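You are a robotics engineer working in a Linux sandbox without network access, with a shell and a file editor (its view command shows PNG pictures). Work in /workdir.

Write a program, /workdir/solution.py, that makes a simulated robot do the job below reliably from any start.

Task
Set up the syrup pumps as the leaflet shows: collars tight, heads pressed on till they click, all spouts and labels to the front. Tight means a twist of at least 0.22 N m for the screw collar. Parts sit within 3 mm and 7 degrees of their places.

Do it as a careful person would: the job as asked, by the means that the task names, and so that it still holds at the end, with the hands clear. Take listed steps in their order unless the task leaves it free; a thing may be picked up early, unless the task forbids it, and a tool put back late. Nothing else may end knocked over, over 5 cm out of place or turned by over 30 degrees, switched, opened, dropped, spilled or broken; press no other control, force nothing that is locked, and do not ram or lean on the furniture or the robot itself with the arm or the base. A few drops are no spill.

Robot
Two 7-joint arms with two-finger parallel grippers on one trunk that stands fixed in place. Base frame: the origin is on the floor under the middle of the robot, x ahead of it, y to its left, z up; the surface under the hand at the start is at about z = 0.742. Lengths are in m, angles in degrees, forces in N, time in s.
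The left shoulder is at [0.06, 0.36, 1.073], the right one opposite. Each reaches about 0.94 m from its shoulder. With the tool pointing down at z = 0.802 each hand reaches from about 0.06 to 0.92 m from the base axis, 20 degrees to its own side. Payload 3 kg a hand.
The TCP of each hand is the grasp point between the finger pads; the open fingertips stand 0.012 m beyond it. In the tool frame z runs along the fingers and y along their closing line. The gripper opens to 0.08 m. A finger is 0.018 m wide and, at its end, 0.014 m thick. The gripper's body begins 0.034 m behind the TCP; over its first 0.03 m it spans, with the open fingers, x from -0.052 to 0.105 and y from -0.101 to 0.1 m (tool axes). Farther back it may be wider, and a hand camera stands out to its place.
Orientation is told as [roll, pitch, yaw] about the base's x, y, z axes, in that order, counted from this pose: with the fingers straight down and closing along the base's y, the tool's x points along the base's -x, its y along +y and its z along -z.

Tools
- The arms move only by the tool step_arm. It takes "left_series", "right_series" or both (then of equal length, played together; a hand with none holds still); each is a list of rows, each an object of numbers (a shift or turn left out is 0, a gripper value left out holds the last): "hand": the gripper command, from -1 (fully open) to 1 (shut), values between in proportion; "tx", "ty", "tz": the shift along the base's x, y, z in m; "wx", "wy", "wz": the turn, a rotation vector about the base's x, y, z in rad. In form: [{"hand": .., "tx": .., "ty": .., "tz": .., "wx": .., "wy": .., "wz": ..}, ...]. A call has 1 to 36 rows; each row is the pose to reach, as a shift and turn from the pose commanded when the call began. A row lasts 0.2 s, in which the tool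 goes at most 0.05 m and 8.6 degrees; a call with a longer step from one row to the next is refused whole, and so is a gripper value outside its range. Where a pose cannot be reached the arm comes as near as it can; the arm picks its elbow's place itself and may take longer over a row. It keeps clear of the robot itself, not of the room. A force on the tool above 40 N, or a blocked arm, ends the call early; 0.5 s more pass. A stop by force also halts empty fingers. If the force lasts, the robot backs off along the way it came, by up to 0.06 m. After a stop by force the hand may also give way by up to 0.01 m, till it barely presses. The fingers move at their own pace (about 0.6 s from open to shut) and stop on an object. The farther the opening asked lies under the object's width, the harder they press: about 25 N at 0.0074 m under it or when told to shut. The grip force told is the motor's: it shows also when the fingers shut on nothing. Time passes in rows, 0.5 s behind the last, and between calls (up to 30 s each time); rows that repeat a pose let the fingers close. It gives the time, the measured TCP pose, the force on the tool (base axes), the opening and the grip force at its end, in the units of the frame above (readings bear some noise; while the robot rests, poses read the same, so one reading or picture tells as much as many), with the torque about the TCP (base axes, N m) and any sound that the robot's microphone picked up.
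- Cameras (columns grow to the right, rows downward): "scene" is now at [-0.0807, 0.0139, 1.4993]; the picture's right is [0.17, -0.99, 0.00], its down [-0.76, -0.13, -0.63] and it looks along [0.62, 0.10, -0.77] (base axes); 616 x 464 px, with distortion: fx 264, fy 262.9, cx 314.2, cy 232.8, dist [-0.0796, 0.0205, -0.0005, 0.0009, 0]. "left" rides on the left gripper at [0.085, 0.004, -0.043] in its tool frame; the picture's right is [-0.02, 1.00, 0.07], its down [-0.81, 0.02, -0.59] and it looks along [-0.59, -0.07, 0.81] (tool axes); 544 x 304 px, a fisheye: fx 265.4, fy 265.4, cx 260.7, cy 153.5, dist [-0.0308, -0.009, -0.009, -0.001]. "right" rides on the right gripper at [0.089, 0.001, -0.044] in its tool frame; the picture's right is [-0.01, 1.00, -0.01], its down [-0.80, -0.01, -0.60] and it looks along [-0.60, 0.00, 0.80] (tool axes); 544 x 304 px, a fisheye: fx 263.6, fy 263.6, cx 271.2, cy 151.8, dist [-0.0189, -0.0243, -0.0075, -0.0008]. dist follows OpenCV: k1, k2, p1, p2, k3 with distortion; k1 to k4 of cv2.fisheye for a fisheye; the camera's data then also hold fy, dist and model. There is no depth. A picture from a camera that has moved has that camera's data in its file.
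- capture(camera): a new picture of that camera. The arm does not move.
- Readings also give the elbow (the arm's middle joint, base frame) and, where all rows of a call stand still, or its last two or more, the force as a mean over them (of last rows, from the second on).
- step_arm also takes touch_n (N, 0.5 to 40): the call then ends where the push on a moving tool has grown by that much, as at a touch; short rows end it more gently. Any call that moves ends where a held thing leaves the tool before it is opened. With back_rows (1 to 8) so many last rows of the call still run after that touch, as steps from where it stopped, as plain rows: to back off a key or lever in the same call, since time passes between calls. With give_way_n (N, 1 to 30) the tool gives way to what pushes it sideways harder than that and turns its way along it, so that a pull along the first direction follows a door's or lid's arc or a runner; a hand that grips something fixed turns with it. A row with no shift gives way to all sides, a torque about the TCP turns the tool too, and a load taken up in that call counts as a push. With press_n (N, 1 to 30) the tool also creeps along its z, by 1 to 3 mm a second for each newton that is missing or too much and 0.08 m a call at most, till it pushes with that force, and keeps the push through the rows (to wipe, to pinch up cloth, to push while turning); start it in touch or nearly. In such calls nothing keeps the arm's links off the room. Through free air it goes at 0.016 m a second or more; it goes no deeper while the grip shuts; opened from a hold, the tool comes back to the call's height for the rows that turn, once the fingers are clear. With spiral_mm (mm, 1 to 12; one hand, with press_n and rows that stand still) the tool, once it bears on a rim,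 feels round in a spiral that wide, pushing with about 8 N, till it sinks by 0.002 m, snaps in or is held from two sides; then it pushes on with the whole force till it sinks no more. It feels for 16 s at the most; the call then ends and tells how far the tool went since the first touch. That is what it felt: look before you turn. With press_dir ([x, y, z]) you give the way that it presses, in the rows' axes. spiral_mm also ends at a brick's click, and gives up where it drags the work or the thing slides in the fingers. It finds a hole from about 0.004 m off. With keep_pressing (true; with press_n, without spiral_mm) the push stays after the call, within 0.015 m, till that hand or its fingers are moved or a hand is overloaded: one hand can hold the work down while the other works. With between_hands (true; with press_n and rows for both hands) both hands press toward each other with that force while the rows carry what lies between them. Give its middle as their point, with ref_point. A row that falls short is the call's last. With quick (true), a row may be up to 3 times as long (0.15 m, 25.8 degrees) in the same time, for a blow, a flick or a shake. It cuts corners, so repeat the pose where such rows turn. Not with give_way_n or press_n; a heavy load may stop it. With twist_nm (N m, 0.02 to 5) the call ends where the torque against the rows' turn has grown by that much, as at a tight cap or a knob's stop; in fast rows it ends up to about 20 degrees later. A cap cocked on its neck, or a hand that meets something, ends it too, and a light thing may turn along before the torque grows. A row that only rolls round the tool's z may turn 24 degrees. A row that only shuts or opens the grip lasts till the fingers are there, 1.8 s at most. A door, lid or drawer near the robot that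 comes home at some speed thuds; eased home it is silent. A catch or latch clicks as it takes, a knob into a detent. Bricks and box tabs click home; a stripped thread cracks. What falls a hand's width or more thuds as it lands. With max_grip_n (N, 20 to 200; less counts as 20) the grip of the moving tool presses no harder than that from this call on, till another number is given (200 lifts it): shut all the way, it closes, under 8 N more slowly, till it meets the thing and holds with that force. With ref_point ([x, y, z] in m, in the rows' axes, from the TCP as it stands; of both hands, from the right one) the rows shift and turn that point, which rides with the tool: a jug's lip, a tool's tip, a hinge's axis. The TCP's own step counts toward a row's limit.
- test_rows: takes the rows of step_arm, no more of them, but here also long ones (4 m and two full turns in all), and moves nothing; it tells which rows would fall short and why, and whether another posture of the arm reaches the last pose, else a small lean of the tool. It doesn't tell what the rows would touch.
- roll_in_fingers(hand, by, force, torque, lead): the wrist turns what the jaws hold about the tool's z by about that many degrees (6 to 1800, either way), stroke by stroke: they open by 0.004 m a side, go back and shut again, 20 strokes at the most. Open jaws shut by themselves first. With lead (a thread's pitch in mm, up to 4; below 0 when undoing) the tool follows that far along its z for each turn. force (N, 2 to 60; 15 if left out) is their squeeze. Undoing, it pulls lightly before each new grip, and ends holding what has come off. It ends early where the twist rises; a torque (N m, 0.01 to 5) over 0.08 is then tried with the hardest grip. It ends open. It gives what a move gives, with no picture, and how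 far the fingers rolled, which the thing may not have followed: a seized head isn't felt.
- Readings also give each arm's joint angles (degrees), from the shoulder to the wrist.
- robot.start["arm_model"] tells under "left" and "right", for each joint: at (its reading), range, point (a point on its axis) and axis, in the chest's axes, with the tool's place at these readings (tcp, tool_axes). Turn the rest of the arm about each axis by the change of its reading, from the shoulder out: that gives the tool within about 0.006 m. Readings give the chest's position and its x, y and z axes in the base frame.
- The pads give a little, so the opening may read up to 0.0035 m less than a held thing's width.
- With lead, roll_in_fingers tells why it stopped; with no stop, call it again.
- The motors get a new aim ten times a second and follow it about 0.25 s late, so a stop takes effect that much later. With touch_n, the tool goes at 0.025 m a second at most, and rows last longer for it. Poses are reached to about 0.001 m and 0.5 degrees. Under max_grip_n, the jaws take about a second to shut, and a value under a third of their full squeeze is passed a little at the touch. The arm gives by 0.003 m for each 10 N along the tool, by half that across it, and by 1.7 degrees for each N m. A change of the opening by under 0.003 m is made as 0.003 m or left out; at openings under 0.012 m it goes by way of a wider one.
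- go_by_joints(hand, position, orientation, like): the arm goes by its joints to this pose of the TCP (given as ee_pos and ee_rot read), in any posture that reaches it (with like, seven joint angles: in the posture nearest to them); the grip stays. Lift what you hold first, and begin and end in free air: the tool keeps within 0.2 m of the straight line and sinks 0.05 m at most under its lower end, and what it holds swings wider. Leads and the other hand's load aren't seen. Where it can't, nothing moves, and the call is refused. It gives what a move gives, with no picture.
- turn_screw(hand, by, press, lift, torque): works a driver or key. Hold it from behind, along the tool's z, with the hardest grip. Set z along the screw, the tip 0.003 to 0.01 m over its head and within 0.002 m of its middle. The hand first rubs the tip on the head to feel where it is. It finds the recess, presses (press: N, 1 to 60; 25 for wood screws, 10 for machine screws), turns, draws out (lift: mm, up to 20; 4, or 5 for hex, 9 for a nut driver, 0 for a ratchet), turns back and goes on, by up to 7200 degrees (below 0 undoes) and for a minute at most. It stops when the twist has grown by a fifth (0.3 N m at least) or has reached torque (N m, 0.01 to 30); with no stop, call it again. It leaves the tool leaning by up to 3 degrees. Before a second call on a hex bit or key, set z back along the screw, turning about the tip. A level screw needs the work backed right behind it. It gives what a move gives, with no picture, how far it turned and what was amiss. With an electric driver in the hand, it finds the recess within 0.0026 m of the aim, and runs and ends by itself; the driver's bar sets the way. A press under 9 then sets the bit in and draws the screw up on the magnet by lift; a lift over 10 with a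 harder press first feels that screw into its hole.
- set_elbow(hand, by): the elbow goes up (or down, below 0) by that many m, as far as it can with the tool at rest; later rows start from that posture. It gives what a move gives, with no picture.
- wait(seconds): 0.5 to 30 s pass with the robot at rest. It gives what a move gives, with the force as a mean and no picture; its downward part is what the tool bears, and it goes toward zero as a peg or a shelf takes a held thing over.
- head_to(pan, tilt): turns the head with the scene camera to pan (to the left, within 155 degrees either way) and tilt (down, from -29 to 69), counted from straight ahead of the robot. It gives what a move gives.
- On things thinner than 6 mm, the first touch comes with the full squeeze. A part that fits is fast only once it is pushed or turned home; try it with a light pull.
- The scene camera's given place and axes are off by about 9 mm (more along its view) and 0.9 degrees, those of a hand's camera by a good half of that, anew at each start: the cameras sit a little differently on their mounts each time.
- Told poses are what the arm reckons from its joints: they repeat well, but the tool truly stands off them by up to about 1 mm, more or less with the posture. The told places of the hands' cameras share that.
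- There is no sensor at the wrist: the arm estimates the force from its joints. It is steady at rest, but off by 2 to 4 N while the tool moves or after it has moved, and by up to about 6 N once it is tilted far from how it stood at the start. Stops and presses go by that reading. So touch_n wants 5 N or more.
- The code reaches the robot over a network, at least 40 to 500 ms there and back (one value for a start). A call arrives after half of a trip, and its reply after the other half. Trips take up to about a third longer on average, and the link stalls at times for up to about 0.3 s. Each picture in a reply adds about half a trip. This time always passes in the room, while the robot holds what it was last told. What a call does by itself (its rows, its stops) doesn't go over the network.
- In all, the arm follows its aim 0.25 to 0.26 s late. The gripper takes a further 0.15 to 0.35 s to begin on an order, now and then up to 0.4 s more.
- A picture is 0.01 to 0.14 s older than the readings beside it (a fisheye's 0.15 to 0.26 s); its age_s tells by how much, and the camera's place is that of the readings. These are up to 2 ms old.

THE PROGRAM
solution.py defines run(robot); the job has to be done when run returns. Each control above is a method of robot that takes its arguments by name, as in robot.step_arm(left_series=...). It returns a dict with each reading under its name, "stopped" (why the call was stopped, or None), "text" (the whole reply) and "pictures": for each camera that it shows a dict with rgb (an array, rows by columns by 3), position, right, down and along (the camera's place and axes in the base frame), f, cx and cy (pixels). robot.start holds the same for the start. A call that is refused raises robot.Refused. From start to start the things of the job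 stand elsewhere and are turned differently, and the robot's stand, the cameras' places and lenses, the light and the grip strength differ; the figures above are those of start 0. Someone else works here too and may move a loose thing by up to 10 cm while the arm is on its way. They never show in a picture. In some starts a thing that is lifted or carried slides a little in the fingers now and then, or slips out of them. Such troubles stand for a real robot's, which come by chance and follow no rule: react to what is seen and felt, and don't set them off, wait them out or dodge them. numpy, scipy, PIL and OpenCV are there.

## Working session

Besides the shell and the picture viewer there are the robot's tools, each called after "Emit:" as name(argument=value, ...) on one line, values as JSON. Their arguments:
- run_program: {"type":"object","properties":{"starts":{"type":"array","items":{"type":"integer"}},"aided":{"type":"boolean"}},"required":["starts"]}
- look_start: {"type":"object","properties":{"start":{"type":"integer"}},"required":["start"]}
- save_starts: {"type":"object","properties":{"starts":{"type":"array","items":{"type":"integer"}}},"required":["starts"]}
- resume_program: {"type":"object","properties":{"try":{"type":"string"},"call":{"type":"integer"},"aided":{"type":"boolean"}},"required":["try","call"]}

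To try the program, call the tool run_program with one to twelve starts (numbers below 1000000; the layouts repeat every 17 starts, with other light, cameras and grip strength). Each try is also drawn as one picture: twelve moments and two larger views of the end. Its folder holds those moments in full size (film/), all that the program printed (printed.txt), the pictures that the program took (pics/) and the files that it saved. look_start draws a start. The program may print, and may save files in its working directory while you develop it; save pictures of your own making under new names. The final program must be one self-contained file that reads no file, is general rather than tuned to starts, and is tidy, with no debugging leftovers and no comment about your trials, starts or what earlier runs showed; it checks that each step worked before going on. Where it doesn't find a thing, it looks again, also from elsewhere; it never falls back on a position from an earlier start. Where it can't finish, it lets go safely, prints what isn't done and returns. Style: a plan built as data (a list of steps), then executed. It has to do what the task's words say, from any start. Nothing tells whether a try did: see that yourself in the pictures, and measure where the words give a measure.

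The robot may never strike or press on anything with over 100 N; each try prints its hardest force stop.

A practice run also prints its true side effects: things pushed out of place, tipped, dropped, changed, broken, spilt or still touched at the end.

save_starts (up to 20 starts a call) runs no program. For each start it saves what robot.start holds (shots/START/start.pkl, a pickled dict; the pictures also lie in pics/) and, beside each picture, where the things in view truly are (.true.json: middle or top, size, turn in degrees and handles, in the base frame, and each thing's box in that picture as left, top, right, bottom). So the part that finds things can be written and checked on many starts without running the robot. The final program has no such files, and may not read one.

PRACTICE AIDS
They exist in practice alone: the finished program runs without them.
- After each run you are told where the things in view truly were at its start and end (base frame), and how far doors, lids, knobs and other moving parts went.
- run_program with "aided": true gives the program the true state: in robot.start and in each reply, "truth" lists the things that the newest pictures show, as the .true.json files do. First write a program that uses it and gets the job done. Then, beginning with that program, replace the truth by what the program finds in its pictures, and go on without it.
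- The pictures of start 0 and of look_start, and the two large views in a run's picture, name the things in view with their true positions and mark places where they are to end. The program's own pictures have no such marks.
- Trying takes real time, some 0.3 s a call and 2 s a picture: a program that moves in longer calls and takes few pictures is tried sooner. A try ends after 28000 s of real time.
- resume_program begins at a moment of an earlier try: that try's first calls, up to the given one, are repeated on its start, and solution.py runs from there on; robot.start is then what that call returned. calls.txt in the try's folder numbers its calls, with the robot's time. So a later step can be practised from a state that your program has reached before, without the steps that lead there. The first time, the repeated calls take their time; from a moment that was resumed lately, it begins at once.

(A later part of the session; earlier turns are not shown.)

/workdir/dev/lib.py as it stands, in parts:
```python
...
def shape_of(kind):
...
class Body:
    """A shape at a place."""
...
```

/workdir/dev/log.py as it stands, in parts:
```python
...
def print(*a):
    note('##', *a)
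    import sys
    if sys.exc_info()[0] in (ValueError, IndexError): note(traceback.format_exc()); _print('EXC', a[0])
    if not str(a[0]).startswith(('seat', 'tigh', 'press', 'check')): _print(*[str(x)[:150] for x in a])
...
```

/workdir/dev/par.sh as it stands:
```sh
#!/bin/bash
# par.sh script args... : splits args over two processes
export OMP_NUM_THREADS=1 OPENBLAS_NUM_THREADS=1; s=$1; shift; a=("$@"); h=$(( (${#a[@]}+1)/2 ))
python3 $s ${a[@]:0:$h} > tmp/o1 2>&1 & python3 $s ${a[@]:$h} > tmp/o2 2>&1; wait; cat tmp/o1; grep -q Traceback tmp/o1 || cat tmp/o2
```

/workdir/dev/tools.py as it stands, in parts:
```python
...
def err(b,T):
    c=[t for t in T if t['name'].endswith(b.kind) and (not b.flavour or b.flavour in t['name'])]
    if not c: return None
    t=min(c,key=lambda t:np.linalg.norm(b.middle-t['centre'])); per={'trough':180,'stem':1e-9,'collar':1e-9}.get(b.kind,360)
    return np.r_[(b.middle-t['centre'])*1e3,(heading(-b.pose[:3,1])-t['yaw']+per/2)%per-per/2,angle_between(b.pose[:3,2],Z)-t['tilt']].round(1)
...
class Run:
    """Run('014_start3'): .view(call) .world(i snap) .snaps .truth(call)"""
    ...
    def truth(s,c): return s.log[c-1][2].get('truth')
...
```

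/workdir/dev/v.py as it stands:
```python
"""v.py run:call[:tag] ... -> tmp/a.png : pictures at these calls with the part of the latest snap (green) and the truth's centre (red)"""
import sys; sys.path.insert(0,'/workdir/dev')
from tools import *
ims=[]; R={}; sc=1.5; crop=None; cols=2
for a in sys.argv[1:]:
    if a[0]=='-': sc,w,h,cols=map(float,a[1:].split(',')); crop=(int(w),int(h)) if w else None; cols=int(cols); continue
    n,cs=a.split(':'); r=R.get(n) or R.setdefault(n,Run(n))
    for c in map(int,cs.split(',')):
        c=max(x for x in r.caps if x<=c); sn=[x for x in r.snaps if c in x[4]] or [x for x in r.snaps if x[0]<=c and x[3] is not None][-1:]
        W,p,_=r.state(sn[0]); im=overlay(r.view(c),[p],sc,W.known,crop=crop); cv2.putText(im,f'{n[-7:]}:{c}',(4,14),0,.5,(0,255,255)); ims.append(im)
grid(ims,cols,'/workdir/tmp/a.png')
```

Emit:
run_program(starts=[90,91,92,93,94,95,96,97,98,99,100,101], aided=true)

```text
start 90: the program ran to its end; ended at 2126 s after 940 calls; force stops 0; side effects: none; picture: runs/041_start90/film.png
truly, at the start (base frame, m): drip trough middle [0.446, 0.147, 0.754], turned 97.0 degrees; maple plate middle [0.541, -0.205, 0.767], turned 56.0 degrees; maple bottle middle [0.445, 0.33, 0.8], turned -117.0 degrees; pump stem middle [0.716, -0.121, 0.823], turned 133.0 degrees; berry plate middle [0.459, -0.325, 0.767], turned 56.0 degrees; berry bottle middle [0.732, 0.183, 0.8], turned 90.0 degrees; pump stem middle [0.695, -0.171, 0.823], turned -164.0 degrees; honey plate middle [0.5, -0.265, 0.767], turned 56.0 degrees; honey bottle middle [0.608, 0.557, 0.8], turned -105.0 degrees; pump stem middle [0.675, -0.221, 0.823], turned -169.0 degrees; screw collar middle [0.44, -0.074, 0.755], turned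 7.0 degrees; pump head middle [0.559, 0.35, 0.77], turned -89.0 degrees; screw collar middle [0.391, -0.252, 0.755], turned 73.0 degrees; pump head middle [0.586, 0.303, 0.77], turned -84.0 degrees; screw collar middle [0.357, -0.324, 0.755], turned 114.0 degrees; pump head middle [0.62, 0.22, 0.758], turned 122.0 degrees
truly, at the end (base frame, m): drip trough middle [0.532, 0.061, 0.76], turned 82.0 degrees; maple plate middle [0.58, 0.132, 0.768], turned -97.0 degrees; maple bottle middle [0.628, 0.124, 0.806], turned -98.0 degrees; pump stem middle [0.607, -0.028, 0.832], turned 139.0 degrees; berry plate middle [0.57, 0.056, 0.768], turned -98.0 degrees; berry bottle middle [0.617, 0.049, 0.806], turned -98.0 degrees; pump stem middle [0.618, 0.048, 0.832], turned -148.0 degrees; honey plate middle [0.559, -0.023, 0.768], turned -98.0 degrees; honey bottle middle [0.606, -0.029, 0.806], turned -98.0 degrees; pump stem middle [0.627, 0.124, 0.832], turned -144.0 degrees; screw collar middle [0.606, -0.029, 0.859], turned -92.0 degrees; pump head middle [0.598, 0.128, 0.906], turned -98.0 degrees; screw collar middle [0.617, 0.049, 0.859], turned -54.0 degrees; pump head middle [0.589, 0.052, 0.906], turned -98.0 degrees; screw collar middle [0.628, 0.124, 0.859], turned 100.0 degrees; pump head middle [0.578, -0.023, 0.906], turned -99.0 degrees
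All steps are done.

start 91: the program ran to its end; ended at 2059 s after 947 calls; force stops 0; side effects: none; picture: runs/041_start91/film.png
truly, at the start (base frame, m): drip trough middle [0.403, 0.048, 0.749], turned -95.0 degrees; maple plate middle [0.44, -0.394, 0.762], turned 91.0 degrees; maple bottle middle [0.513, 0.22, 0.795], turned 96.0 degrees; pump stem middle [0.59, -0.214, 0.818], turned 34.0 degrees; berry plate middle [0.439, -0.25, 0.762], turned 89.0 degrees; berry bottle middle [0.591, 0.344, 0.795], turned 67.0 degrees; pump stem middle [0.582, -0.267, 0.818], turned -126.0 degrees; honey plate middle [0.439, -0.322, 0.762], turned 91.0 degrees; honey bottle middle [0.409, 0.217, 0.795], turned 25.0 degrees; pump stem middle [0.575, -0.321, 0.818], turned -161.0 degrees; screw collar middle [0.365, -0.103, 0.75], turned -126.0 degrees; pump head middle [0.704, 0.407, 0.752], turned -176.0 degrees; screw collar middle [0.365, -0.219, 0.75], turned 29.0 degrees; pump head middle [0.717, 0.299, 0.763], turned 82.0 degrees; screw collar middle [0.351, -0.349, 0.75], turned -124.0 degrees; pump head middle [0.632, 0.169, 0.752], turned -115.0 degrees
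truly, at the end (base frame, m): drip trough middle [0.5, 0.023, 0.755], turned -100.0 degrees; maple plate middle [0.55, 0.094, 0.763], turned -100.0 degrees; maple bottle middle [0.597, 0.086, 0.801], turned -100.0 degrees; pump stem middle [0.571, -0.066, 0.827], turned 29.0 degrees; berry plate middle [0.537, 0.018, 0.763], turned -100.0 degrees; berry bottle middle [0.584, 0.009, 0.801], turned -100.0 degrees; pump stem middle [0.583, 0.009, 0.827], turned -129.0 degrees; honey plate middle [0.524, -0.059, 0.763], turned -100.0 degrees; honey bottle middle [0.57, -0.067, 0.801], turned -100.0 degrees; pump stem middle [0.597, 0.086, 0.827], turned -174.0 degrees; screw collar middle [0.584, 0.009, 0.854], turned -30.0 degrees; pump head middle [0.554, 0.014, 0.9], turned -100.0 degrees; screw collar middle [0.57, -0.067, 0.854], turned 111.0 degrees; pump head middle [0.542, -0.061, 0.9], turned -100.0 degrees; screw collar middle [0.597, 0.086, 0.854], turned 45.0 degrees; pump head middle [0.568, 0.09, 0.9], turned -99.0 degrees
All steps are done.

start 92: the program ran to its end; ended at 2351 s after 1085 calls; force stops 0; side effects: none; picture: runs/041_start92/film.png
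truly, at the start (base frame, m): drip trough middle [0.508, -0.015, 0.744], turned -107.0 degrees; maple plate middle [0.582, -0.485, 0.757], turned 107.0 degrees; maple bottle middle [0.773, 0.386, 0.79], turned -158.0 degrees; pump stem middle [0.817, -0.285, 0.812], turned 146.0 degrees; berry plate middle [0.541, -0.348, 0.757], turned 107.0 degrees; berry bottle middle [0.644, 0.105, 0.79], turned 54.0 degrees; pump stem middle [0.783, -0.327, 0.812], turned -55.0 degrees; honey plate middle [0.562, -0.417, 0.757], turned 107.0 degrees; honey bottle middle [0.623, 0.2, 0.79], turned -43.0 degrees; pump stem middle [0.749, -0.368, 0.812], turned 136.0 degrees; screw collar middle [0.492, -0.186, 0.745], turned -87.0 degrees; pump head middle [0.848, 0.208, 0.747], turned 63.0 degrees; screw collar middle [0.453, -0.303, 0.745], turned -144.0 degrees; pump head middle [0.793, 0.125, 0.759], turned -115.0 degrees; screw collar middle [0.395, -0.421, 0.745], turned 50.0 degrees; pump head middle [0.736, 0.075, 0.76], turned -82.0 degrees
truly, at the end (base frame, m): drip trough middle [0.616, -0.091, 0.749], turned -103.0 degrees; maple plate middle [0.67, -0.024, 0.758], turned -102.0 degrees; maple bottle middle [0.716, -0.034, 0.795], turned -103.0 degrees; pump stem middle [0.683, -0.184, 0.821], turned 161.0 degrees; berry plate middle [0.653, -0.099, 0.758], turned -102.0 degrees; berry bottle middle [0.7, -0.109, 0.795], turned -103.0 degrees; pump stem middle [0.699, -0.109, 0.821], turned -28.0 degrees; honey plate middle [0.636, -0.174, 0.758], turned -103.0 degrees; honey bottle middle [0.683, -0.184, 0.795], turned -103.0 degrees; pump stem middle [0.717, -0.034, 0.821], turned 162.0 degrees; screw collar middle [0.683, -0.184, 0.848], turned 41.0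 degrees; pump head middle [0.671, -0.102, 0.894], turned -103.0 degrees; screw collar middle [0.7, -0.109, 0.848], turned -49.0 degrees; pump head middle [0.655, -0.178, 0.894], turned -103.0 degrees; screw collar middle [0.716, -0.034, 0.848], turned 176.0 degrees; pump head middle [0.688, -0.028, 0.894], turned -101.0 degrees
All steps are done.

start 93: the program ran to its end; ended at 2014 s after 907 calls; force stops 0; side effects: none; picture: runs/041_start93/film.png
truly, at the start (base frame, m): drip trough middle [0.465, 0.09, 0.757], turned 80.0 degrees; maple plate middle [0.57, -0.238, 0.771], turned 98.0 degrees; maple bottle middle [0.515, 0.263, 0.805], turned 30.0 degrees; pump stem middle [0.739, -0.259, 0.827], turned -114.0 degrees; berry plate middle [0.58, -0.311, 0.771], turned -81.0 degrees; berry bottle middle [0.552, 0.46, 0.805], turned 97.0 degrees; pump stem middle [0.71, -0.305, 0.827], turned 148.0 degrees; honey plate middle [0.591, -0.384, 0.771], turned 98.0 degrees; honey bottle middle [0.595, 0.346, 0.805], turned -103.0 degrees; pump stem middle [0.681, -0.352, 0.827], turned -141.0 degrees; screw collar middle [0.48, -0.125, 0.758], turned -49.0 degrees; pump head middle [0.749, 0.424, 0.761], turned 99.0 degrees; screw collar middle [0.492, -0.247, 0.758], turned -47.0 degrees; pump head middle [0.671, 0.316, 0.761], turned -162.0 degrees; screw collar middle [0.478, -0.35, 0.758], turned -39.0 degrees; pump head middle [0.69, 0.157, 0.761], turned 37.0 degrees
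truly, at the end (base frame, m): drip trough middle [0.572, 0.012, 0.763], turned 86.0 degrees; maple plate middle [0.616, 0.089, 0.772], turned -94.0 degrees; maple bottle middle [0.665, 0.085, 0.81], turned -94.0 degrees; pump stem middle [0.654, -0.073, 0.837], turned -88.0 degrees; berry plate middle [0.611, 0.009, 0.772], turned -94.0 degrees; berry bottle middle [0.66, 0.006, 0.81], turned -94.0 degrees; pump stem middle [0.66, 0.006, 0.837], turned 175.0 degrees; honey plate middle [0.606, -0.069, 0.772], turned -94.0 degrees; honey bottle middle [0.654, -0.073, 0.81], turned -94.0 degrees; pump stem middle [0.665, 0.085, 0.837], turned -148.0 degrees; screw collar middle [0.66, 0.006, 0.865], turned 47.0 degrees; pump head middle [0.624, -0.071, 0.912], turned -93.0 degrees; screw collar middle [0.654, -0.073, 0.865], turned 28.0 degrees; pump head middle [0.635, 0.087, 0.912], turned -94.0 degrees; screw collar middle [0.665, 0.085, 0.865], turned 6.0 degrees; pump head middle [0.63, 0.008, 0.912], turned -94.0 degrees
All steps are done.

start 94: the program ran to its end; ended at 1994 s after 880 calls; force stops 0; side effects: none; picture: runs/041_start94/film.png
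truly, at the start (base frame, m): drip trough middle [0.379, 0.037, 0.744], turned -94.0 degrees; maple plate middle [0.596, -0.214, 0.758], turned -112.0 degrees; maple bottle middle [0.315, 0.352, 0.792], turned -84.0 degrees; pump stem middle [0.791, -0.089, 0.816], turned 114.0 degrees; berry plate middle [0.625, -0.144, 0.758], turned 68.0 degrees; berry bottle middle [0.35, 0.213, 0.792], turned -26.0 degrees; pump stem middle [0.768, -0.141, 0.816], turned 33.0 degrees; honey plate middle [0.567, -0.284, 0.758], turned -112.0 degrees; honey bottle middle [0.45, 0.363, 0.792], turned 106.0 degrees; pump stem middle [0.745, -0.193, 0.816], turned 152.0 degrees; screw collar middle [0.395, -0.129, 0.745], turned -125.0 degrees; pump head middle [0.537, 0.514, 0.747], turned 69.0 degrees; screw collar middle [0.394, -0.225, 0.745], turned 21.0 degrees; pump head middle [0.598, 0.396, 0.759], turned 130.0 degrees; screw collar middle [0.469, -0.373, 0.745], turned -103.0 degrees; pump head middle [0.565, 0.327, 0.753], turned -90.0 degrees
truly, at the end (base frame, m): drip trough middle [0.463, 0.057, 0.75], turned -79.0 degrees; maple plate middle [0.486, 0.145, 0.759], turned -78.0 degrees; maple bottle middle [0.534, 0.154, 0.798], turned -79.0 degrees; pump stem middle [0.567, -0.005, 0.826], turned 114.0 degrees; berry plate middle [0.502, 0.065, 0.759], turned -79.0 degrees; berry bottle middle [0.551, 0.075, 0.798], turned -79.0 degrees; pump stem middle [0.551, 0.075, 0.826], turned 72.0 degrees; honey plate middle [0.518, -0.015, 0.759], turned -79.0 degrees; honey bottle middle [0.567, -0.005, 0.798], turned -79.0 degrees; pump stem middle [0.534, 0.153, 0.826], turned 153.0 degrees; screw collar middle [0.551, 0.075, 0.854], turned -12.0 degrees; pump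 head middle [0.504, 0.147, 0.903], turned -79.0 degrees; screw collar middle [0.534, 0.154, 0.854], turned 165.0 degrees; pump head middle [0.537, -0.012, 0.903], turned -78.0 degrees; screw collar middle [0.567, -0.005, 0.854], turned 6.0 degrees; pump head middle [0.521, 0.069, 0.903], turned -79.0 degrees
All steps are done.

start 95: the program ran to its end; ended at 2368 s after 1027 calls; force stops 0; side effects: none; picture: runs/041_start95/film.png
truly, at the start (base frame, m): drip trough middle [0.413, 0.187, 0.745], turned -78.0 degrees; maple plate middle [0.543, -0.143, 0.758], turned 86.0 degrees; maple bottle middle [0.419, 0.442, 0.791], turned -8.0 degrees; pump stem middle [0.659, 0.144, 0.814], turned 2.0 degrees; berry plate middle [0.548, -0.07, 0.758], turned 86.0 degrees; berry bottle middle [0.414, 0.69, 0.791], turned -63.0 degrees; pump stem middle [0.647, 0.091, 0.814], turned 73.0 degrees; honey plate middle [0.554, 0.003, 0.758], turned 86.0 degrees; honey bottle middle [0.329, 0.362, 0.791], turned 44.0 degrees; pump stem middle [0.636, 0.037, 0.814], turned -105.0 degrees; screw collar middle [0.361, 0.091, 0.746], turned -9.0 degrees; pump head middle [0.555, 0.596, 0.761], turned -74.0 degrees; screw collar middle [0.43, -0.001, 0.746], turned -80.0 degrees; pump head middle [0.578, 0.529, 0.761], turned -119.0 degrees; screw collar middle [0.446, -0.143, 0.746], turned 93.0 degrees; pump head middle [0.6, 0.406, 0.748], turned -20.0 degrees
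truly, at the end (base frame, m): drip trough middle [0.465, 0.23, 0.75], turned -80.0 degrees; maple plate middle [0.489, 0.314, 0.759], turned -80.0 degrees; maple bottle middle [0.536, 0.321, 0.797], turned -80.0 degrees; pump stem middle [0.563, 0.169, 0.824], turned 23.0 degrees; berry plate middle [0.503, 0.237, 0.759], turned -80.0 degrees; berry bottle middle [0.55, 0.245, 0.797], turned -81.0 degrees; pump stem middle [0.551, 0.245, 0.824], turned 95.0 degrees; honey plate middle [0.517, 0.16, 0.759], turned -80.0 degrees; honey bottle middle [0.564, 0.168, 0.797], turned -80.0 degrees; pump stem middle [0.536, 0.321, 0.824], turned -78.0 degrees; screw collar middle [0.536, 0.321, 0.85], turned 102.0 degrees; pump head middle [0.506, 0.316, 0.897], turned -80.0 degrees; screw collar middle [0.55, 0.245, 0.851], turned 36.0 degrees; pump head middle [0.522, 0.239, 0.897], turned -79.0 degrees; screw collar middle [0.564, 0.168, 0.851], turned -176.0 degrees; pump head middle [0.534, 0.163, 0.898], turned -79.0 degrees
All steps are done.

start 96: the program ran to its end; ended at 3247 s after 1456 calls; force stops 0; side effects: ts rack tipped; picture: runs/041_start96/film.png
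truly, at the start (base frame, m): drip trough middle [0.501, 0.092, 0.749], turned 88.0 degrees; maple plate middle [0.567, -0.257, 0.763], turned -85.0 degrees; maple bottle middle [0.484, 0.347, 0.798], turned -52.0 degrees; pump stem middle [0.775, -0.145, 0.822], turned 83.0 degrees; berry plate middle [0.561, -0.193, 0.763], turned 97.0 degrees; berry bottle middle [0.556, 0.525, 0.798], turned 118.0 degrees; pump stem middle [0.745, -0.194, 0.822], turned -53.0 degrees; honey plate middle [0.574, -0.333, 0.763], turned -85.0 degrees; honey bottle middle [0.514, 0.25, 0.798], turned 87.0 degrees; pump stem middle [0.714, -0.242, 0.822], turned -71.0 degrees; screw collar middle [0.47, -0.132, 0.75], turned -26.0 degrees; pump head middle [0.672, 0.485, 0.764], turned -136.0 degrees; screw collar middle [0.456, -0.212, 0.75], turned -174.0 degrees; pump head middle [0.673, 0.38, 0.764], turned -43.0 degrees; screw collar middle [0.478, -0.3, 0.75], turned 24.0 degrees; pump head middle [0.709, 0.293, 0.764], turned 49.0 degrees
truly, at the end (base frame, m): drip trough middle [0.587, 0.097, 0.755], turned 91.0 degrees; maple plate middle [0.625, 0.179, 0.764], turned -89.0 degrees; maple bottle middle [0.676, 0.179, 0.804], turned -89.0 degrees; pump stem middle [0.679, 0.015, 0.832], turned 90.0 degrees; berry plate middle [0.626, 0.098, 0.764], turned -90.0 degrees; berry bottle middle [0.677, 0.097, 0.804], turned -89.0 degrees; pump stem middle [0.677, 0.097, 0.832], turned -50.0 degrees; honey plate middle [0.628, 0.014, 0.764], turned -89.0 degrees; honey bottle middle [0.679, 0.015, 0.804], turned -89.0 degrees; pump stem middle [0.675, 0.179, 0.832], turned -67.0 degrees; screw collar middle [0.677, 0.097, 0.86], turned -27.0 degrees; pump head middle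 [0.644, 0.178, 0.91], turned -89.0 degrees; screw collar middle [0.676, 0.179, 0.86], turned 163.0 degrees; pump head middle [0.645, 0.096, 0.91], turned -89.0 degrees; screw collar middle [0.679, 0.015, 0.86], turned -15.0 degrees; pump head middle [0.648, 0.014, 0.91], turned -89.0 degrees
All steps are done.

start 97: the program ran to its end; ended at 1948 s after 833 calls; force stops 1, the hardest at 40 N; side effects: none; picture: runs/041_start97/film.png
truly, at the start (base frame, m): drip trough middle [0.377, 0.119, 0.742], turned 112.0 degrees; maple plate middle [0.555, -0.178, 0.757], turned 97.0 degrees; maple bottle middle [0.345, 0.438, 0.793], turned 177.0 degrees; pump stem middle [0.669, -0.073, 0.818], turned 51.0 degrees; berry plate middle [0.545, -0.098, 0.757], turned 97.0 degrees; berry bottle middle [0.33, 0.289, 0.793], turned 117.0 degrees; pump stem middle [0.707, -0.12, 0.818], turned 65.0 degrees; honey plate middle [0.565, -0.258, 0.757], turned 97.0 degrees; honey bottle middle [0.426, 0.338, 0.793], turned -177.0 degrees; pump stem middle [0.745, -0.166, 0.818], turned -18.0 degrees; screw collar middle [0.423, -0.084, 0.743], turned -35.0 degrees; pump head middle [0.519, 0.53, 0.758], turned 156.0 degrees; screw collar middle [0.436, -0.145, 0.743], turned -66.0 degrees; pump head middle [0.513, 0.429, 0.755], turned -70.0 degrees; screw collar middle [0.462, -0.277, 0.743], turned -155.0 degrees; pump head middle [0.575, 0.315, 0.746], turned -50.0 degrees
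truly, at the end (base frame, m): drip trough middle [0.49, 0.127, 0.748], turned 104.0 degrees; maple plate middle [0.511, 0.222, 0.758], turned -76.0 degrees; maple bottle middle [0.562, 0.233, 0.8], turned -76.0 degrees; pump stem middle [0.562, 0.234, 0.829], turned 18.0 degrees; berry plate middle [0.532, 0.138, 0.758], turned -76.0 degrees; berry bottle middle [0.584, 0.15, 0.8], turned -76.0 degrees; pump stem middle [0.583, 0.15, 0.829], turned 93.0 degrees; honey plate middle [0.552, 0.054, 0.758], turned -76.0 degrees; honey bottle middle [0.604, 0.066, 0.8], turned -76.0 degrees; pump stem middle [0.604, 0.067, 0.829], turned -23.0 degrees; screw collar middle [0.562, 0.233, 0.859], turned 34.0 degrees; pump head middle [0.551, 0.142, 0.911], turned -76.0 degrees; screw collar middle [0.584, 0.15, 0.859], turned -36.0 degrees; pump head middle [0.53, 0.226, 0.911], turned -76.0 degrees; screw collar middle [0.604, 0.066, 0.859], turned -138.0 degrees; pump head middle [0.572, 0.059, 0.911], turned -76.0 degrees
All steps are done.

start 98: the program ran to its end; ended at 3951 s after 1687 calls; force stops 0; side effects: ts plate berry on the floor; picture: runs/041_start98/film.png
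truly, at the start (base frame, m): drip trough middle [0.424, 0.173, 0.741], turned -111.0 degrees; maple plate middle [0.565, -0.128, 0.754], turned 100.0 degrees; maple bottle middle [0.365, 0.418, 0.786], turned -46.0 degrees; pump stem middle [0.705, -0.115, 0.808], turned 41.0 degrees; berry plate middle [0.586, -0.267, 0.754], turned 99.0 degrees; berry bottle middle [0.497, 0.549, 0.786], turned 104.0 degrees; pump stem middle [0.7, -0.167, 0.808], turned 106.0 degrees; honey plate middle [0.576, -0.197, 0.754], turned 99.0 degrees; honey bottle middle [0.678, 0.126, 0.786], turned 86.0 degrees; pump stem middle [0.694, -0.22, 0.808], turned 113.0 degrees; screw collar middle [0.443, -0.025, 0.742], turned 114.0 degrees; pump head middle [0.6, 0.4, 0.747], turned -8.0 degrees; screw collar middle [0.459, -0.125, 0.742], turned 177.0 degrees; pump head middle [0.592, 0.345, 0.755], turned -48.0 degrees; screw collar middle [0.503, -0.18, 0.742], turned -88.0 degrees; pump head middle [0.572, 0.273, 0.755], turned -113.0 degrees
truly, at the end (base frame, m): drip trough middle [0.527, 0.075, 0.746], turned -85.0 degrees; maple plate middle [0.556, 0.154, 0.755], turned -85.0 degrees; maple bottle middle [0.603, 0.157, 0.792], turned -85.0 degrees; pump stem middle [0.618, 0.006, 0.817], turned 53.0 degrees; berry plate middle [0.53, 0.094, -0.005], turned -177.0 degrees; berry bottle middle [0.61, 0.082, 0.792], turned -85.0 degrees; pump stem middle [0.61, 0.082, 0.817], turned 110.0 degrees; honey plate middle [0.571, 0.002, 0.755], turned -85.0 degrees; honey bottle middle [0.617, 0.007, 0.792], turned -85.0 degrees; pump stem middle [0.603, 0.157, 0.817], turned 120.0 degrees; screw collar middle [0.603, 0.157, 0.843], turned 18.0 degrees; pump head middle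 [0.589, 0.004, 0.889], turned -84.0 degrees; screw collar middle [0.61, 0.082, 0.843], turned 115.0 degrees; pump head middle [0.581, 0.079, 0.889], turned -85.0 degrees; screw collar middle [0.617, 0.007, 0.843], turned 171.0 degrees; pump head middle [0.574, 0.154, 0.888], turned -85.0 degrees
EXC seat the berry plate (bay 2): matmul: Input operand 1 has a mismatch in its core dimension 0, with gufunc signature (n?,k),(k,m?)->(n?,m?) (size 0 is different from 4)
EXC seat the berry plate (bay 2): matmul: Input operand 1 has a mismatch in its core dimension 0, with gufunc signature (n?,k),(k,m?)->(n?,m?) (size 0 is different from 4)
EXC seat the berry plate (bay 2): matmul: Input operand 1 has a mismatch in its core dimension 0, with gufunc signature (n?,k),(k,m?)->(n?,m?) (size 0 is different from 4)
EXC seat the berry plate (bay 2): matmul: Input operand 1 has a mismatch in its core dimension 0, with gufunc signature (n?,k),(k,m?)->(n?,m?) (size 0 is different from 4)
EXC seat the berry plate (bay 2): matmul: Input operand 1 has a mismatch in its core dimension 0, with gufunc signature (n?,k),(k,m?)->(n?,m?) (size 0 is different from 4)
EXC seat the berry plate (bay 2): index -1 is out of bounds for axis 0 with size 0
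EXC seat the berry plate (bay 2): matmul: Input operand 1 has a mismatch in its core dimension 0, with gufunc signature (n?,k),(k,m?)->(n?,m?) (size 0 is different from 4)
EXC seat the berry plate (bay 2): matmul: Input operand 1 has a mismatch in its core dimension 0, with gufunc signature (n?,k),(k,m?)->(n?,m?) (size 0 is different from 4)
BUDGET seat the berry plate (bay 2)
Not done: seat the berry plate (bay 2); check the berry plate (bay 2)

start 99: the program ran to its end; ended at 2292 s after 925 calls; force stops 0; side effects: none; picture: runs/041_start99/film.png
truly, at the start (base frame, m): drip trough middle [0.487, 0.162, 0.75], turned -63.0 degrees; maple plate middle [0.691, -0.183, 0.764], turned 83.0 degrees; maple bottle middle [0.576, 0.475, 0.798], turned -7.0 degrees; pump stem middle [0.823, -0.036, 0.821], turned -28.0 degrees; berry plate middle [0.7, -0.109, 0.764], turned 83.0 degrees; berry bottle middle [0.514, 0.365, 0.798], turned 15.0 degrees; pump stem middle [0.819, -0.092, 0.821], turned -49.0 degrees; honey plate middle [0.709, -0.035, 0.764], turned 83.0 degrees; honey bottle middle [0.446, 0.428, 0.798], turned 103.0 degrees; pump stem middle [0.814, -0.148, 0.821], turned 86.0 degrees; screw collar middle [0.518, 0.005, 0.751], turned -21.0 degrees; pump head middle [0.578, 0.59, 0.753], turned -108.0 degrees; screw collar middle [0.614, -0.12, 0.751], turned -170.0 degrees; pump head middle [0.685, 0.519, 0.765], turned 129.0 degrees; screw collar middle [0.689, -0.283, 0.751], turned 167.0 degrees; pump head middle [0.717, 0.383, 0.751], turned 73.0 degrees
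truly, at the end (base frame, m): drip trough middle [0.589, 0.175, 0.756], turned -76.0 degrees; maple plate middle [0.608, 0.262, 0.765], turned -75.0 degrees; maple bottle middle [0.656, 0.273, 0.804], turned -76.0 degrees; pump stem middle [0.695, 0.118, 0.831], turned -13.0 degrees; berry plate middle [0.628, 0.184, 0.765], turned -76.0 degrees; berry bottle middle [0.675, 0.196, 0.804], turned -76.0 degrees; pump stem middle [0.675, 0.196, 0.831], turned -35.0 degrees; honey plate middle [0.647, 0.107, 0.765], turned -76.0 degrees; honey bottle middle [0.695, 0.118, 0.804], turned -76.0 degrees; pump stem middle [0.655, 0.273, 0.831], turned 118.0 degrees; screw collar middle [0.656, 0.273, 0.858], turned -162.0 degrees; pump head middle [0.626, 0.266, 0.907], turned -76.0 degrees; screw collar middle [0.675, 0.196, 0.858], turned 12.0 degrees; pump head middle [0.645, 0.189, 0.907], turned -76.0 degrees; screw collar middle [0.695, 0.118, 0.859], turned -3.0 degrees; pump head middle [0.666, 0.111, 0.907], turned -76.0 degrees
All steps are done.

start 100: the program ran to its end; ended at 2504 s after 1085 calls; force stops 0; side effects: none; picture: runs/041_start100/film.png
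truly, at the start (base frame, m): drip trough middle [0.448, 0.167, 0.739], turned -81.0 degrees; maple plate middle [0.626, -0.191, 0.752], turned 116.0 degrees; maple bottle middle [0.479, 0.557, 0.784], turned -168.0 degrees; pump stem middle [0.732, -0.066, 0.806], turned 148.0 degrees; berry plate middle [0.595, -0.127, 0.752], turned 116.0 degrees; berry bottle middle [0.441, 0.322, 0.784], turned 15.0 degrees; pump stem middle [0.729, -0.119, 0.806], turned 36.0 degrees; honey plate middle [0.657, -0.254, 0.752], turned 116.0 degrees; honey bottle middle [0.522, 0.328, 0.784], turned -103.0 degrees; pump stem middle [0.726, -0.171, 0.806], turned 79.0 degrees; screw collar middle [0.461, -0.003, 0.74], turned 139.0 degrees; pump head middle [0.683, 0.54, 0.743], turned 114.0 degrees; screw collar middle [0.483, -0.078, 0.74], turned -157.0 degrees; pump head middle [0.58, 0.409, 0.754], turned -30.0 degrees; screw collar middle [0.475, -0.247, 0.74], turned -111.0 degrees; pump head middle [0.608, 0.304, 0.743], turned -136.0 degrees
truly, at the end (base frame, m): drip trough middle [0.576, 0.128, 0.745], turned -86.0 degrees; maple plate middle [0.607, 0.207, 0.753], turned -86.0 degrees; maple bottle middle [0.652, 0.21, 0.79], turned -86.0 degrees; pump stem middle [0.664, 0.06, 0.816], turned 139.0 degrees; berry plate middle [0.612, 0.131, 0.753], turned -86.0 degrees; berry bottle middle [0.659, 0.135, 0.79], turned -86.0 degrees; pump stem middle [0.659, 0.134, 0.816], turned 39.0 degrees; honey plate middle [0.618, 0.056, 0.753], turned -85.0 degrees; honey bottle middle [0.664, 0.06, 0.79], turned -87.0 degrees; pump stem middle [0.653, 0.21, 0.816], turned 98.0 degrees; screw collar middle [0.652, 0.21, 0.842], turned 113.0 degrees; pump head middle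 [0.636, 0.058, 0.887], turned -86.0 degrees; screw collar middle [0.664, 0.06, 0.842], turned -173.0 degrees; pump head middle [0.624, 0.207, 0.887], turned -85.0 degrees; screw collar middle [0.659, 0.135, 0.842], turned 148.0 degrees; pump head middle [0.63, 0.133, 0.887], turned -87.0 degrees
All steps are done.

start 101: the program ran to its end; ended at 2589 s after 1089 calls; force stops 0; side effects: none; picture: runs/041_start101/film.png
truly, at the start (base frame, m): drip trough middle [0.388, 0.145, 0.757], turned -96.0 degrees; maple plate middle [0.572, -0.138, 0.77], turned 59.0 degrees; maple bottle middle [0.444, 0.364, 0.802], turned -36.0 degrees; pump stem middle [0.691, -0.116, 0.824], turned 22.0 degrees; berry plate middle [0.535, -0.199, 0.77], turned 59.0 degrees; berry bottle middle [0.464, 0.569, 0.802], turned -129.0 degrees; pump stem middle [0.68, -0.168, 0.824], turned 68.0 degrees; honey plate middle [0.499, -0.26, 0.77], turned 59.0 degrees; honey bottle middle [0.576, 0.295, 0.802], turned -16.0 degrees; pump stem middle [0.669, -0.219, 0.824], turned 65.0 degrees; screw collar middle [0.381, -0.021, 0.758], turned -85.0 degrees; pump head middle [0.658, 0.514, 0.76], turned 54.0 degrees; screw collar middle [0.475, -0.061, 0.758], turned -115.0 degrees; pump head middle [0.593, 0.464, 0.773], turned 172.0 degrees; screw collar middle [0.474, -0.352, 0.758], turned -26.0 degrees; pump head middle [0.656, 0.367, 0.76], turned 121.0 degrees
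truly, at the end (base frame, m): drip trough middle [0.506, 0.114, 0.762], turned -91.0 degrees; maple plate middle [0.545, 0.19, 0.771], turned -91.0 degrees; maple bottle middle [0.591, 0.189, 0.808], turned -91.0 degrees; pump stem middle [0.589, 0.039, 0.833], turned 32.0 degrees; berry plate middle [0.544, 0.115, 0.771], turned -91.0 degrees; berry bottle middle [0.591, 0.113, 0.808], turned -91.0 degrees; pump stem middle [0.591, 0.113, 0.833], turned 110.0 degrees; honey plate middle [0.543, 0.039, 0.771], turned -92.0 degrees; honey bottle middle [0.59, 0.039, 0.808], turned -91.0 degrees; pump stem middle [0.592, 0.189, 0.833], turned 128.0 degrees; screw collar middle [0.591, 0.189, 0.859], turned -13.0 degrees; pump head middle [0.56, 0.039, 0.905], turned -90.0 degrees; screw collar middle [0.59, 0.039, 0.859], turned -60.0 degrees; pump head middle [0.563, 0.19, 0.905], turned -91.0 degrees; screw collar middle [0.591, 0.113, 0.859], turned 58.0 degrees; pump head middle [0.563, 0.114, 0.905], turned -91.0 degrees
All steps are done.
```

```bash
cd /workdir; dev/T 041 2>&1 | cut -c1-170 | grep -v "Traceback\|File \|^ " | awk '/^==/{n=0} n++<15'
```

```text
== 041_start100 [1085] END cpu 207
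[184] confirm False 0.08 moved 0.0 0.0 err 45.1 -118.4 21.0 yaw -110 tilt 0/78
[188] remeasure False 0.06 0.08 0.08 moved 0.0 0.0 err 45.1 -118.4 21.0 yaw -110 tilt 0/78
[198] search_for moved 0.0 0.0 err 45.1 -118.4 21.0 yaw -110 tilt 0/78
[206] remeasure False 0.08 0.09 0.07 moved 0.0 0.0 err 45.1 -118.4 21.0 yaw -110 tilt 0/78
[244] search_for moved 148.1 78.6 err -0.8 0.6 1.0 yaw -103 tilt 78/78
[317] confirm False 0.13 moved 0.0 0.0 err 4.4 -2.2 -0.1 yaw -95 tilt 0/0
[729] confirm False 0.21 moved 0.0 0.0 err 0.2 0.7 -2.6 yaw -0 tilt 0/0
== 041_start101 [1089] END cpu 218
[293] ## seat stem (bay 1): stem has slipped out of fingers
[329] search_for moved 53.4 165.8 err -0.6 0.0 -0.4 yaw 0 tilt 0/0
[814] confirm False 0.29 moved 0.0 0.0 err 2.1 -56.5 -1.7 yaw -160 tilt 0/0
[818] remeasure False 0.29 0.3 0.25 moved 0.0 0.0 err 2.1 -56.5 -1.7 yaw -160 tilt 0/0
[834] search_for moved 1.9 160.2 err -0.3 -0.5 0.2 yaw 0 tilt 0/0
== 041_start90 [940] END cpu 156
== 041_start91 [947] END cpu 157
== 041_start92 [1085] END cpu 213
[243] confirm False 0.13 moved 0.0 0.0 err -2.8 -17.0 -11.2 yaw 0 tilt 0/32
[247] remeasure False 0.12 0.14 0.15 moved 0.0 0.0 err -2.8 -17.0 -11.2 yaw 0 tilt 0/32
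[264] search_for moved 22.6 94.4 err -0.2 -1.0 -0.4 yaw -90 tilt 32/32
[825] confirm False 0.22 moved 0.0 0.0 err 106.3 -181.9 10.2 yaw 89 tilt 21/3
[831] remeasure False 0.2 0.21 0.3 moved 0.0 0.0 err 106.3 -181.9 10.2 yaw 89 tilt 21/3
[847] search_for moved 0.0 0.0 err 106.3 -181.9 10.2 yaw 89 tilt 21/3
[864] remeasure False 0.2 0.24 0.29 moved 0.0 0.0 err 106.3 -181.9 10.2 yaw 89 tilt 21/3
[918] search_for moved 175.1 89.6 err 0.6 -1.3 -0.4 yaw 0 tilt 0/3
== 041_start93 [907] END cpu 153
== 041_start94 [880] END cpu 165
== 041_start95 [1027] END cpu 161
== 041_start96 [1456] END cpu 353
[53] confirm False 0.11 moved 0.0 0.0 err -1.8 86.7 0.1 yaw 1 tilt 0/0
[53] ## seat trough (bay 2): trough is no longer where it was
[65] remeasure False 0.13 0.14 0.11 moved 0.0 0.0 err -1.8 86.7 0.1 yaw 1 tilt 0/0
[81] search_for moved 87.1 0.3 err -0.3 -0.4 0.1 yaw 0 tilt 0/0
[395] confirm False 0.05 moved 0.0 0.0 err -2.7 -101.5 -0.2 yaw -0 tilt 0/0
[399] remeasure False 0.03 0.06 0.07 moved 0.0 0.0 err -2.7 -101.5 -0.2 yaw -0 tilt 0/0
[417] search_for moved 216.7 116.0 err 0.4 -2.1 1.3 yaw -0 tilt 86/85
[454] remeasure False 0.06 0.09 0.15 max 0.2 moved 0.0 0.0 err -10.0 -7.0 -4.2 yaw -0 tilt 83/92
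[470] search_for moved 49.2 28.4 err -0.2 0.5 1.9 yaw 0 tilt 92/92
[518] ## seat collar (bay 1): right arm did not arrive: stopped in row 2 (right hand): force on tool changed by as much 
[544] ## seat collar (bay 1): right arm did not arrive: stopped in row 3 (right hand): force on tool changed by as much 
[570] ## seat collar (bay 1): right arm did not arrive: stopped in row 3 (right hand): force on tool changed by as much 
[597] ## seat collar (bay 1): right arm did not arrive: stopped in row 1 (right hand): force on tool changed by as much 
[624] ## seat collar (bay 1): right arm did not arrive: stopped in row 3 (right hand): force on tool changed by as much 
== 041_start97 [833] END cpu 176
== 041_start98 [1687] END cpu 545
[147] ## seat berry plate (bay 2): plate has slipped out of fingers
[172] search_for moved 149.3 117.0 err 70.4 -146.3 933.9 yaw 92 tilt 85/90
[180] remeasure False 0.05 0.07 0.08 moved 0.0 0.0 err 70.4 -146.3 933.9 yaw 92 tilt 85/90
[226] search_for moved 292.3 83.9 err 53.6 -352.1 739.8 yaw 96 tilt 1/90
[257] ## seat berry plate (bay 2): plate has slipped out of fingers
[278] search_for moved 201.7 101.8 err -29.0 -487.4 904.6 yaw -6 tilt 9/90
[286] remeasure False 0.05 0.05 0.14 moved 0.0 0.0 err -29.0 -487.4 904.6 yaw -6 tilt 9/90
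[326] search_for moved 228.3 102.8 err 55.4 -355.4 741.1 yaw 96 tilt 0/90
[352] ## seat berry plate (bay 2): fingers can't get at plate
[378] ## seat berry plate (bay 2): fingers can't get at plate
[439] ## seat berry plate (bay 2): fingers can't get at plate
[472] ## seat berry plate (bay 2): fingers can't get at plate
[780] confirm False 0.16 moved 0.0 0.0 err 2.3 2.0 -0.9 yaw 0 tilt 0/0
[1242] remeasure False 0.53 0.58 0.59 moved 0.0 0.0 err 55.5 -349.9 735.1 yaw 96 tilt 5/90
== 041_start99 [920] END cpu 187
```

```bash
cd /workdir && dev/L 041_start96 340 460 170 | grep -v "find_print\|seems gone" | head -40; ls runs/041_start96/film | head -20
```

```text
[341] measure_load 0.23 0.2 0.11 max 0.23 moved 0.9 0.1 err 1.1 -1.1 0.0 yaw 0 tilt 0/0
[345] lowered [ 1. -0.1 -0.1]
[353] confirm True 0.31 0.34 0.47 moved 0.6 0.0 err 1.0 -1.7 -0.2 yaw -0 tilt 0/0
[353] STEP seat stem (bay 3) t 830 cpu 169
[357] confirm True 0.3 0.3 0.37 moved 0.8 0.0 err 0.3 -0.6 -0.4 yaw -0 tilt 0/0
[357] legs [('right', 14, 0, 'lean', 0, [0.679, 0.015, 0.756])] True from [ 0.775 -0.146 0.822]
[361] confirm True 0.32 0.34 0.41 moved 0.3 0.0 err 0.4 -0.3 -0.4 yaw -0 tilt 0/0
[366] measure_load 0.08 0.1 0.12 max 0.34 moved 0.6 0.1 err -2.1 2.1 25.7 yaw -0 tilt 0/4
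[369] step_arm right [0.6801 0.0165 1.0024] F [-0.4, 0.4, 0.6] stopped in row 4 touch
[372] measure_load 0.1 0.13 0.14 max 0.16 moved 0.2 0.0 err -1.1 30.4 18.8 yaw 0 tilt 1/25
[374] step_arm right [0.6804 0.0154 0.9154] F [-0.8, 0.8, -0.2] stopped in row 7 touch
[375] step_arm right [0.6797 0.0133 0.9152] F [-1.6, 1.3, 7.4] right tool went since first touch: [0.0, -0.002, -0.0002]
[378] measure_load 0.15 0.17 0.11 max 0.21 moved 0.1 0.0 err -0.1 44.6 10.6 yaw -0 tilt 0/39
[380] step_arm right [0.6792 0.0183 0.9147] F [-1.8, 1.0, 1.6] stopped in row 6 touch
[381] step_arm right [0.68 0.0161 0.9146] F [0.1, 1.7, 7.8] right tool went since first touch: [0.0002, -0.0019, -0.0001]
[384] measure_load 0.17 0.18 0.14 max 0.23 moved 0.0 0.0 err -1.0 47.2 8.6 yaw 0 tilt 1/42
[386] step_arm right [0.6778 0.0137 0.8981] F [0.6, 1.2, -0.4] stopped in row 10 touch
[387] step_arm right [0.6742 0.0031 0.8779] F [-1.2, -0.8, 2.2] right tool went since first touch: [-0.0034, -0.0095, -0.0187] | stopped in row 3 (right hand): it san
[387] lowered [ -6.2 -17.8 -9.3]
[395] confirm False 0.05 moved 0.0 0.0 err -2.7 -101.5 -0.2 yaw -0 tilt 0/0
[399] remeasure False 0.03 0.06 0.07 moved 0.0 0.0 err -2.7 -101.5 -0.2 yaw -0 tilt 0/0
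[417] search_for moved 216.7 116.0 err 0.4 -2.1 1.3 yaw -0 tilt 86/85
[417] -> [ 0.686 -0.143 0.754]
[425] remeasure True 0.54 0.53 0.43 moved 0.8 3.0 err 0.3 -2.5 2.0 yaw -0 tilt 86/85
[425] legs [('left', 36, np.float64(1.7), 'rough', 15, [0.548, -0.135, 0.743])] False from [ 0.686 -0.144 0.755]
[432] confirm True 0.52 0.58 0.6 max 0.6 moved 0.8 0.4 err -0.5 -1.8 2.0 yaw -0 tilt 86/85
[438] measure_load 0.12 0.13 0.15 max 0.19 moved 0.8 0.4 err -9.5 -9.0 5.9 yaw 0 tilt 84/75
[440] step_arm left [ 0.5015 -0.0555 0.7702] F [2.1, -0.7, -1.0] stopped in row 9 touch
[454] remeasure False 0.06 0.09 0.15 max 0.2 moved 0.0 0.0 err -10.0 -7.0 -4.2 yaw -0 tilt 83/92
00_0s.png
01_70s.png
02_181s.png
03_326s.png
04_511s.png
05_793s.png
06_1115s.png
07_1451s.png
08_1791s.png
09_2205s.png
10_2725s.png
11_3247s.png
```

```bash
cd /workdir && dev/p <<'E'
r=Run('041_start96')
last=None
for c in r.caps:
    if 270<c<480:
        s=sorted((round(t['centre'][1],3),round(t['centre'][0],3),round(t['centre'][2],3),round(t['tilt'])) for t in r.truth(c) or [] if 'stem' in t['name'] and t['centre'][1]<-.02)
        if s!=last: print(c,s)
        last=s
print({t['name'] for c in r.caps for t in r.truth(c) or []})
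E
```

```text
271 [(-0.242, 0.714, 0.822, 0), (-0.194, 0.745, 0.822, 0), (-0.145, 0.775, 0.822, 0)]
314 [(-0.194, 0.745, 0.822, 0), (-0.145, 0.775, 0.822, 0)]
341 [(-0.145, 0.775, 0.822, 0)]
366 []
378 [(-0.031, 0.68, 0.856, 39)]
384 [(-0.031, 0.681, 0.856, 42)]
393 [(-0.141, 0.686, 0.753, 85)]
438 [(-0.061, 0.519, 0.891, 75)]
447 [(-0.063, 0.52, 0.756, 92)]
{'honey bottle', 'maple plate', 'screw collar', 'drip trough', 'pump stem', 'berry plate', 'honey plate', 'maple bottle', 'pump head', 'berry bottle'}
```

```bash
cd /workdir && dev/C 041_start96 361 369 50; python3 dev/v.py -1,544,304,2 041_start96:341,361,366,372
```

```text
361 capt r None [ 0.775 -0.146  0.921] [ 0  0 62] w 0.032 [0.4, 0.4, 0.9]   taken
362 step r 847.3 [ 0.776 -0.146  0.877] [ 0  0 62] w 0.032 [0.5, 0.4, 0.4] 9 (5, [0.0, 0.0, -0.044]) 
363 step r 848.6 [ 0.776 -0.146  0.877] [ 0  0 62] w 0.0144 [0.4, 0.3, 0.5]  (2, [0.0, 0.0, 0.0]) 
364 step r 851.9 [ 0.776 -0.146  1.015] [ 0  0 62] w 0.0072 [0.3, 1.1, 0.1]  (13, [0.0, -0.0, 0.139]) 
365 go_b r 853.1 [0.68  0.014 1.015] [ 0  0 91] w 0.0072 [0.1, 0.2, 0.7]   
366 capt r None [0.68  0.014 1.015] [ 0  0 91] w 0.0072 [0.1, 0.2, 0.7]   taken
367 step r 854.7 [0.679 0.016 1.006] [ 0  0 91] w 0.0072 [0.0, -0.3, 0.9] 9 (2, [-0.0, 0.001, -0.009]) 
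368 step r 855.7 [0.679 0.016 1.006] [ 0  0 91] w 0.0072 [0.1, -0.3, 0.8] 9 (2, [0.0, -0.0, -0.0]) 
369 step r 857.1 [0.68  0.016 1.002] [ 0  0 91] w 0.0072 [-0.4, 0.4, 0.6] 5.5 (36, [0.0, -0.0, -0.106]) stopped in row 4 (right hand): the force on the to
```

View /workdir/tmp/a.png

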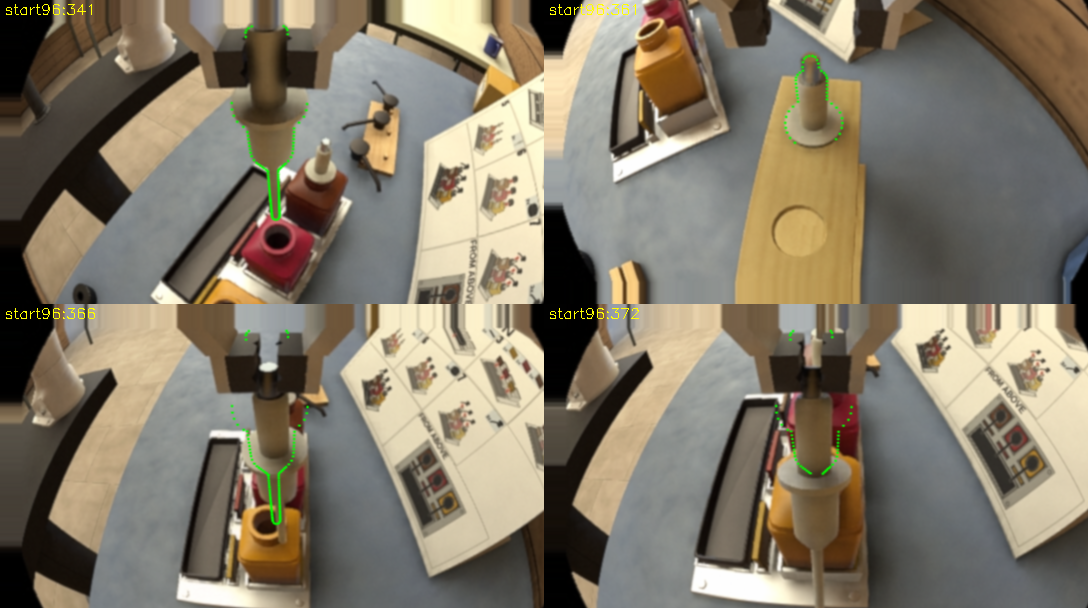

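```bash
cd /workdir; cat > tmp/sl.py <<'E'
import sys; sys.path.insert(0,'/workdir/dev')
from tools import *
n=0
for name in sys.argv[1:]:
    r=Run(name); prev=None
    for s in r.snaps:
        if s[1]=='measure_load' and prev is not None and prev[1]=='confirm' and s[0]<len(r.log):
            k,f,p,sc=s[2][s[3]][:4]; b=Body(k,shape_of(k),p,sc,None,f); e=err(b,r.truth(s[0]+1) or []); n+=1
            h=r.log[s[0]][1]['camera']; ws=[r.log[c][2][h+'_width'] for c in range(prev[0]+1,s[0]+1)]
            if e is not None and (np.linalg.norm(e[:3])>6 or abs(ws[0]-ws[-1])>.0012): print(name,s[0],k,e[:3].round(0),round(e[4]),'w %.1f %.1f'%(ws[0]*1e3,ws[-1]*1e3))
        prev=s
print(n)
E
dev/par.sh tmp/sl.py $(ls runs | grep '^0\(29\|31\|38\|39\|41\)_' | grep -v start71) | sed 's/_start/_/'
```

```text
029_39 851 head [-3.  1. 12.] -14 w 29.7 29.7
029_52 95 plate [0. 1. 8.] 0 w 4.2 3.8
031_48 890 head [-0.  0.  4.] -1 w 20.9 18.0
038_74 310 stem [ 1.  0. 26.] 0 w 13.3 6.5
421
038_77 826 head [-6. -8.  5.] -25 w 31.0 31.0
039_79 328 stem [ 0. -1. 26.] 0 w 14.3 7.0
039_85 258 stem [ 0.  0. 25.] 0 w 14.6 7.4
039_87 60 trough [  7. -55.   0.] 0 w 2.7 2.7
039_88 855 head [-3. -2. 15.] -14 w 31.9 31.5
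039_88 901 head [-3. -2. 17.] -14 w 31.9 31.3
039_89 399 stem [-1.  7. 25.] -5 w 14.1 7.4
041_100 582 collar [ 1. -0.  4.] -1 w 37.5 36.0
041_96 365 stem [-2.  2. 26.] -4 w 14.4 7.2
041_96 437 stem [-9. -9.  6.] 8 w 19.4 19.4
414
```

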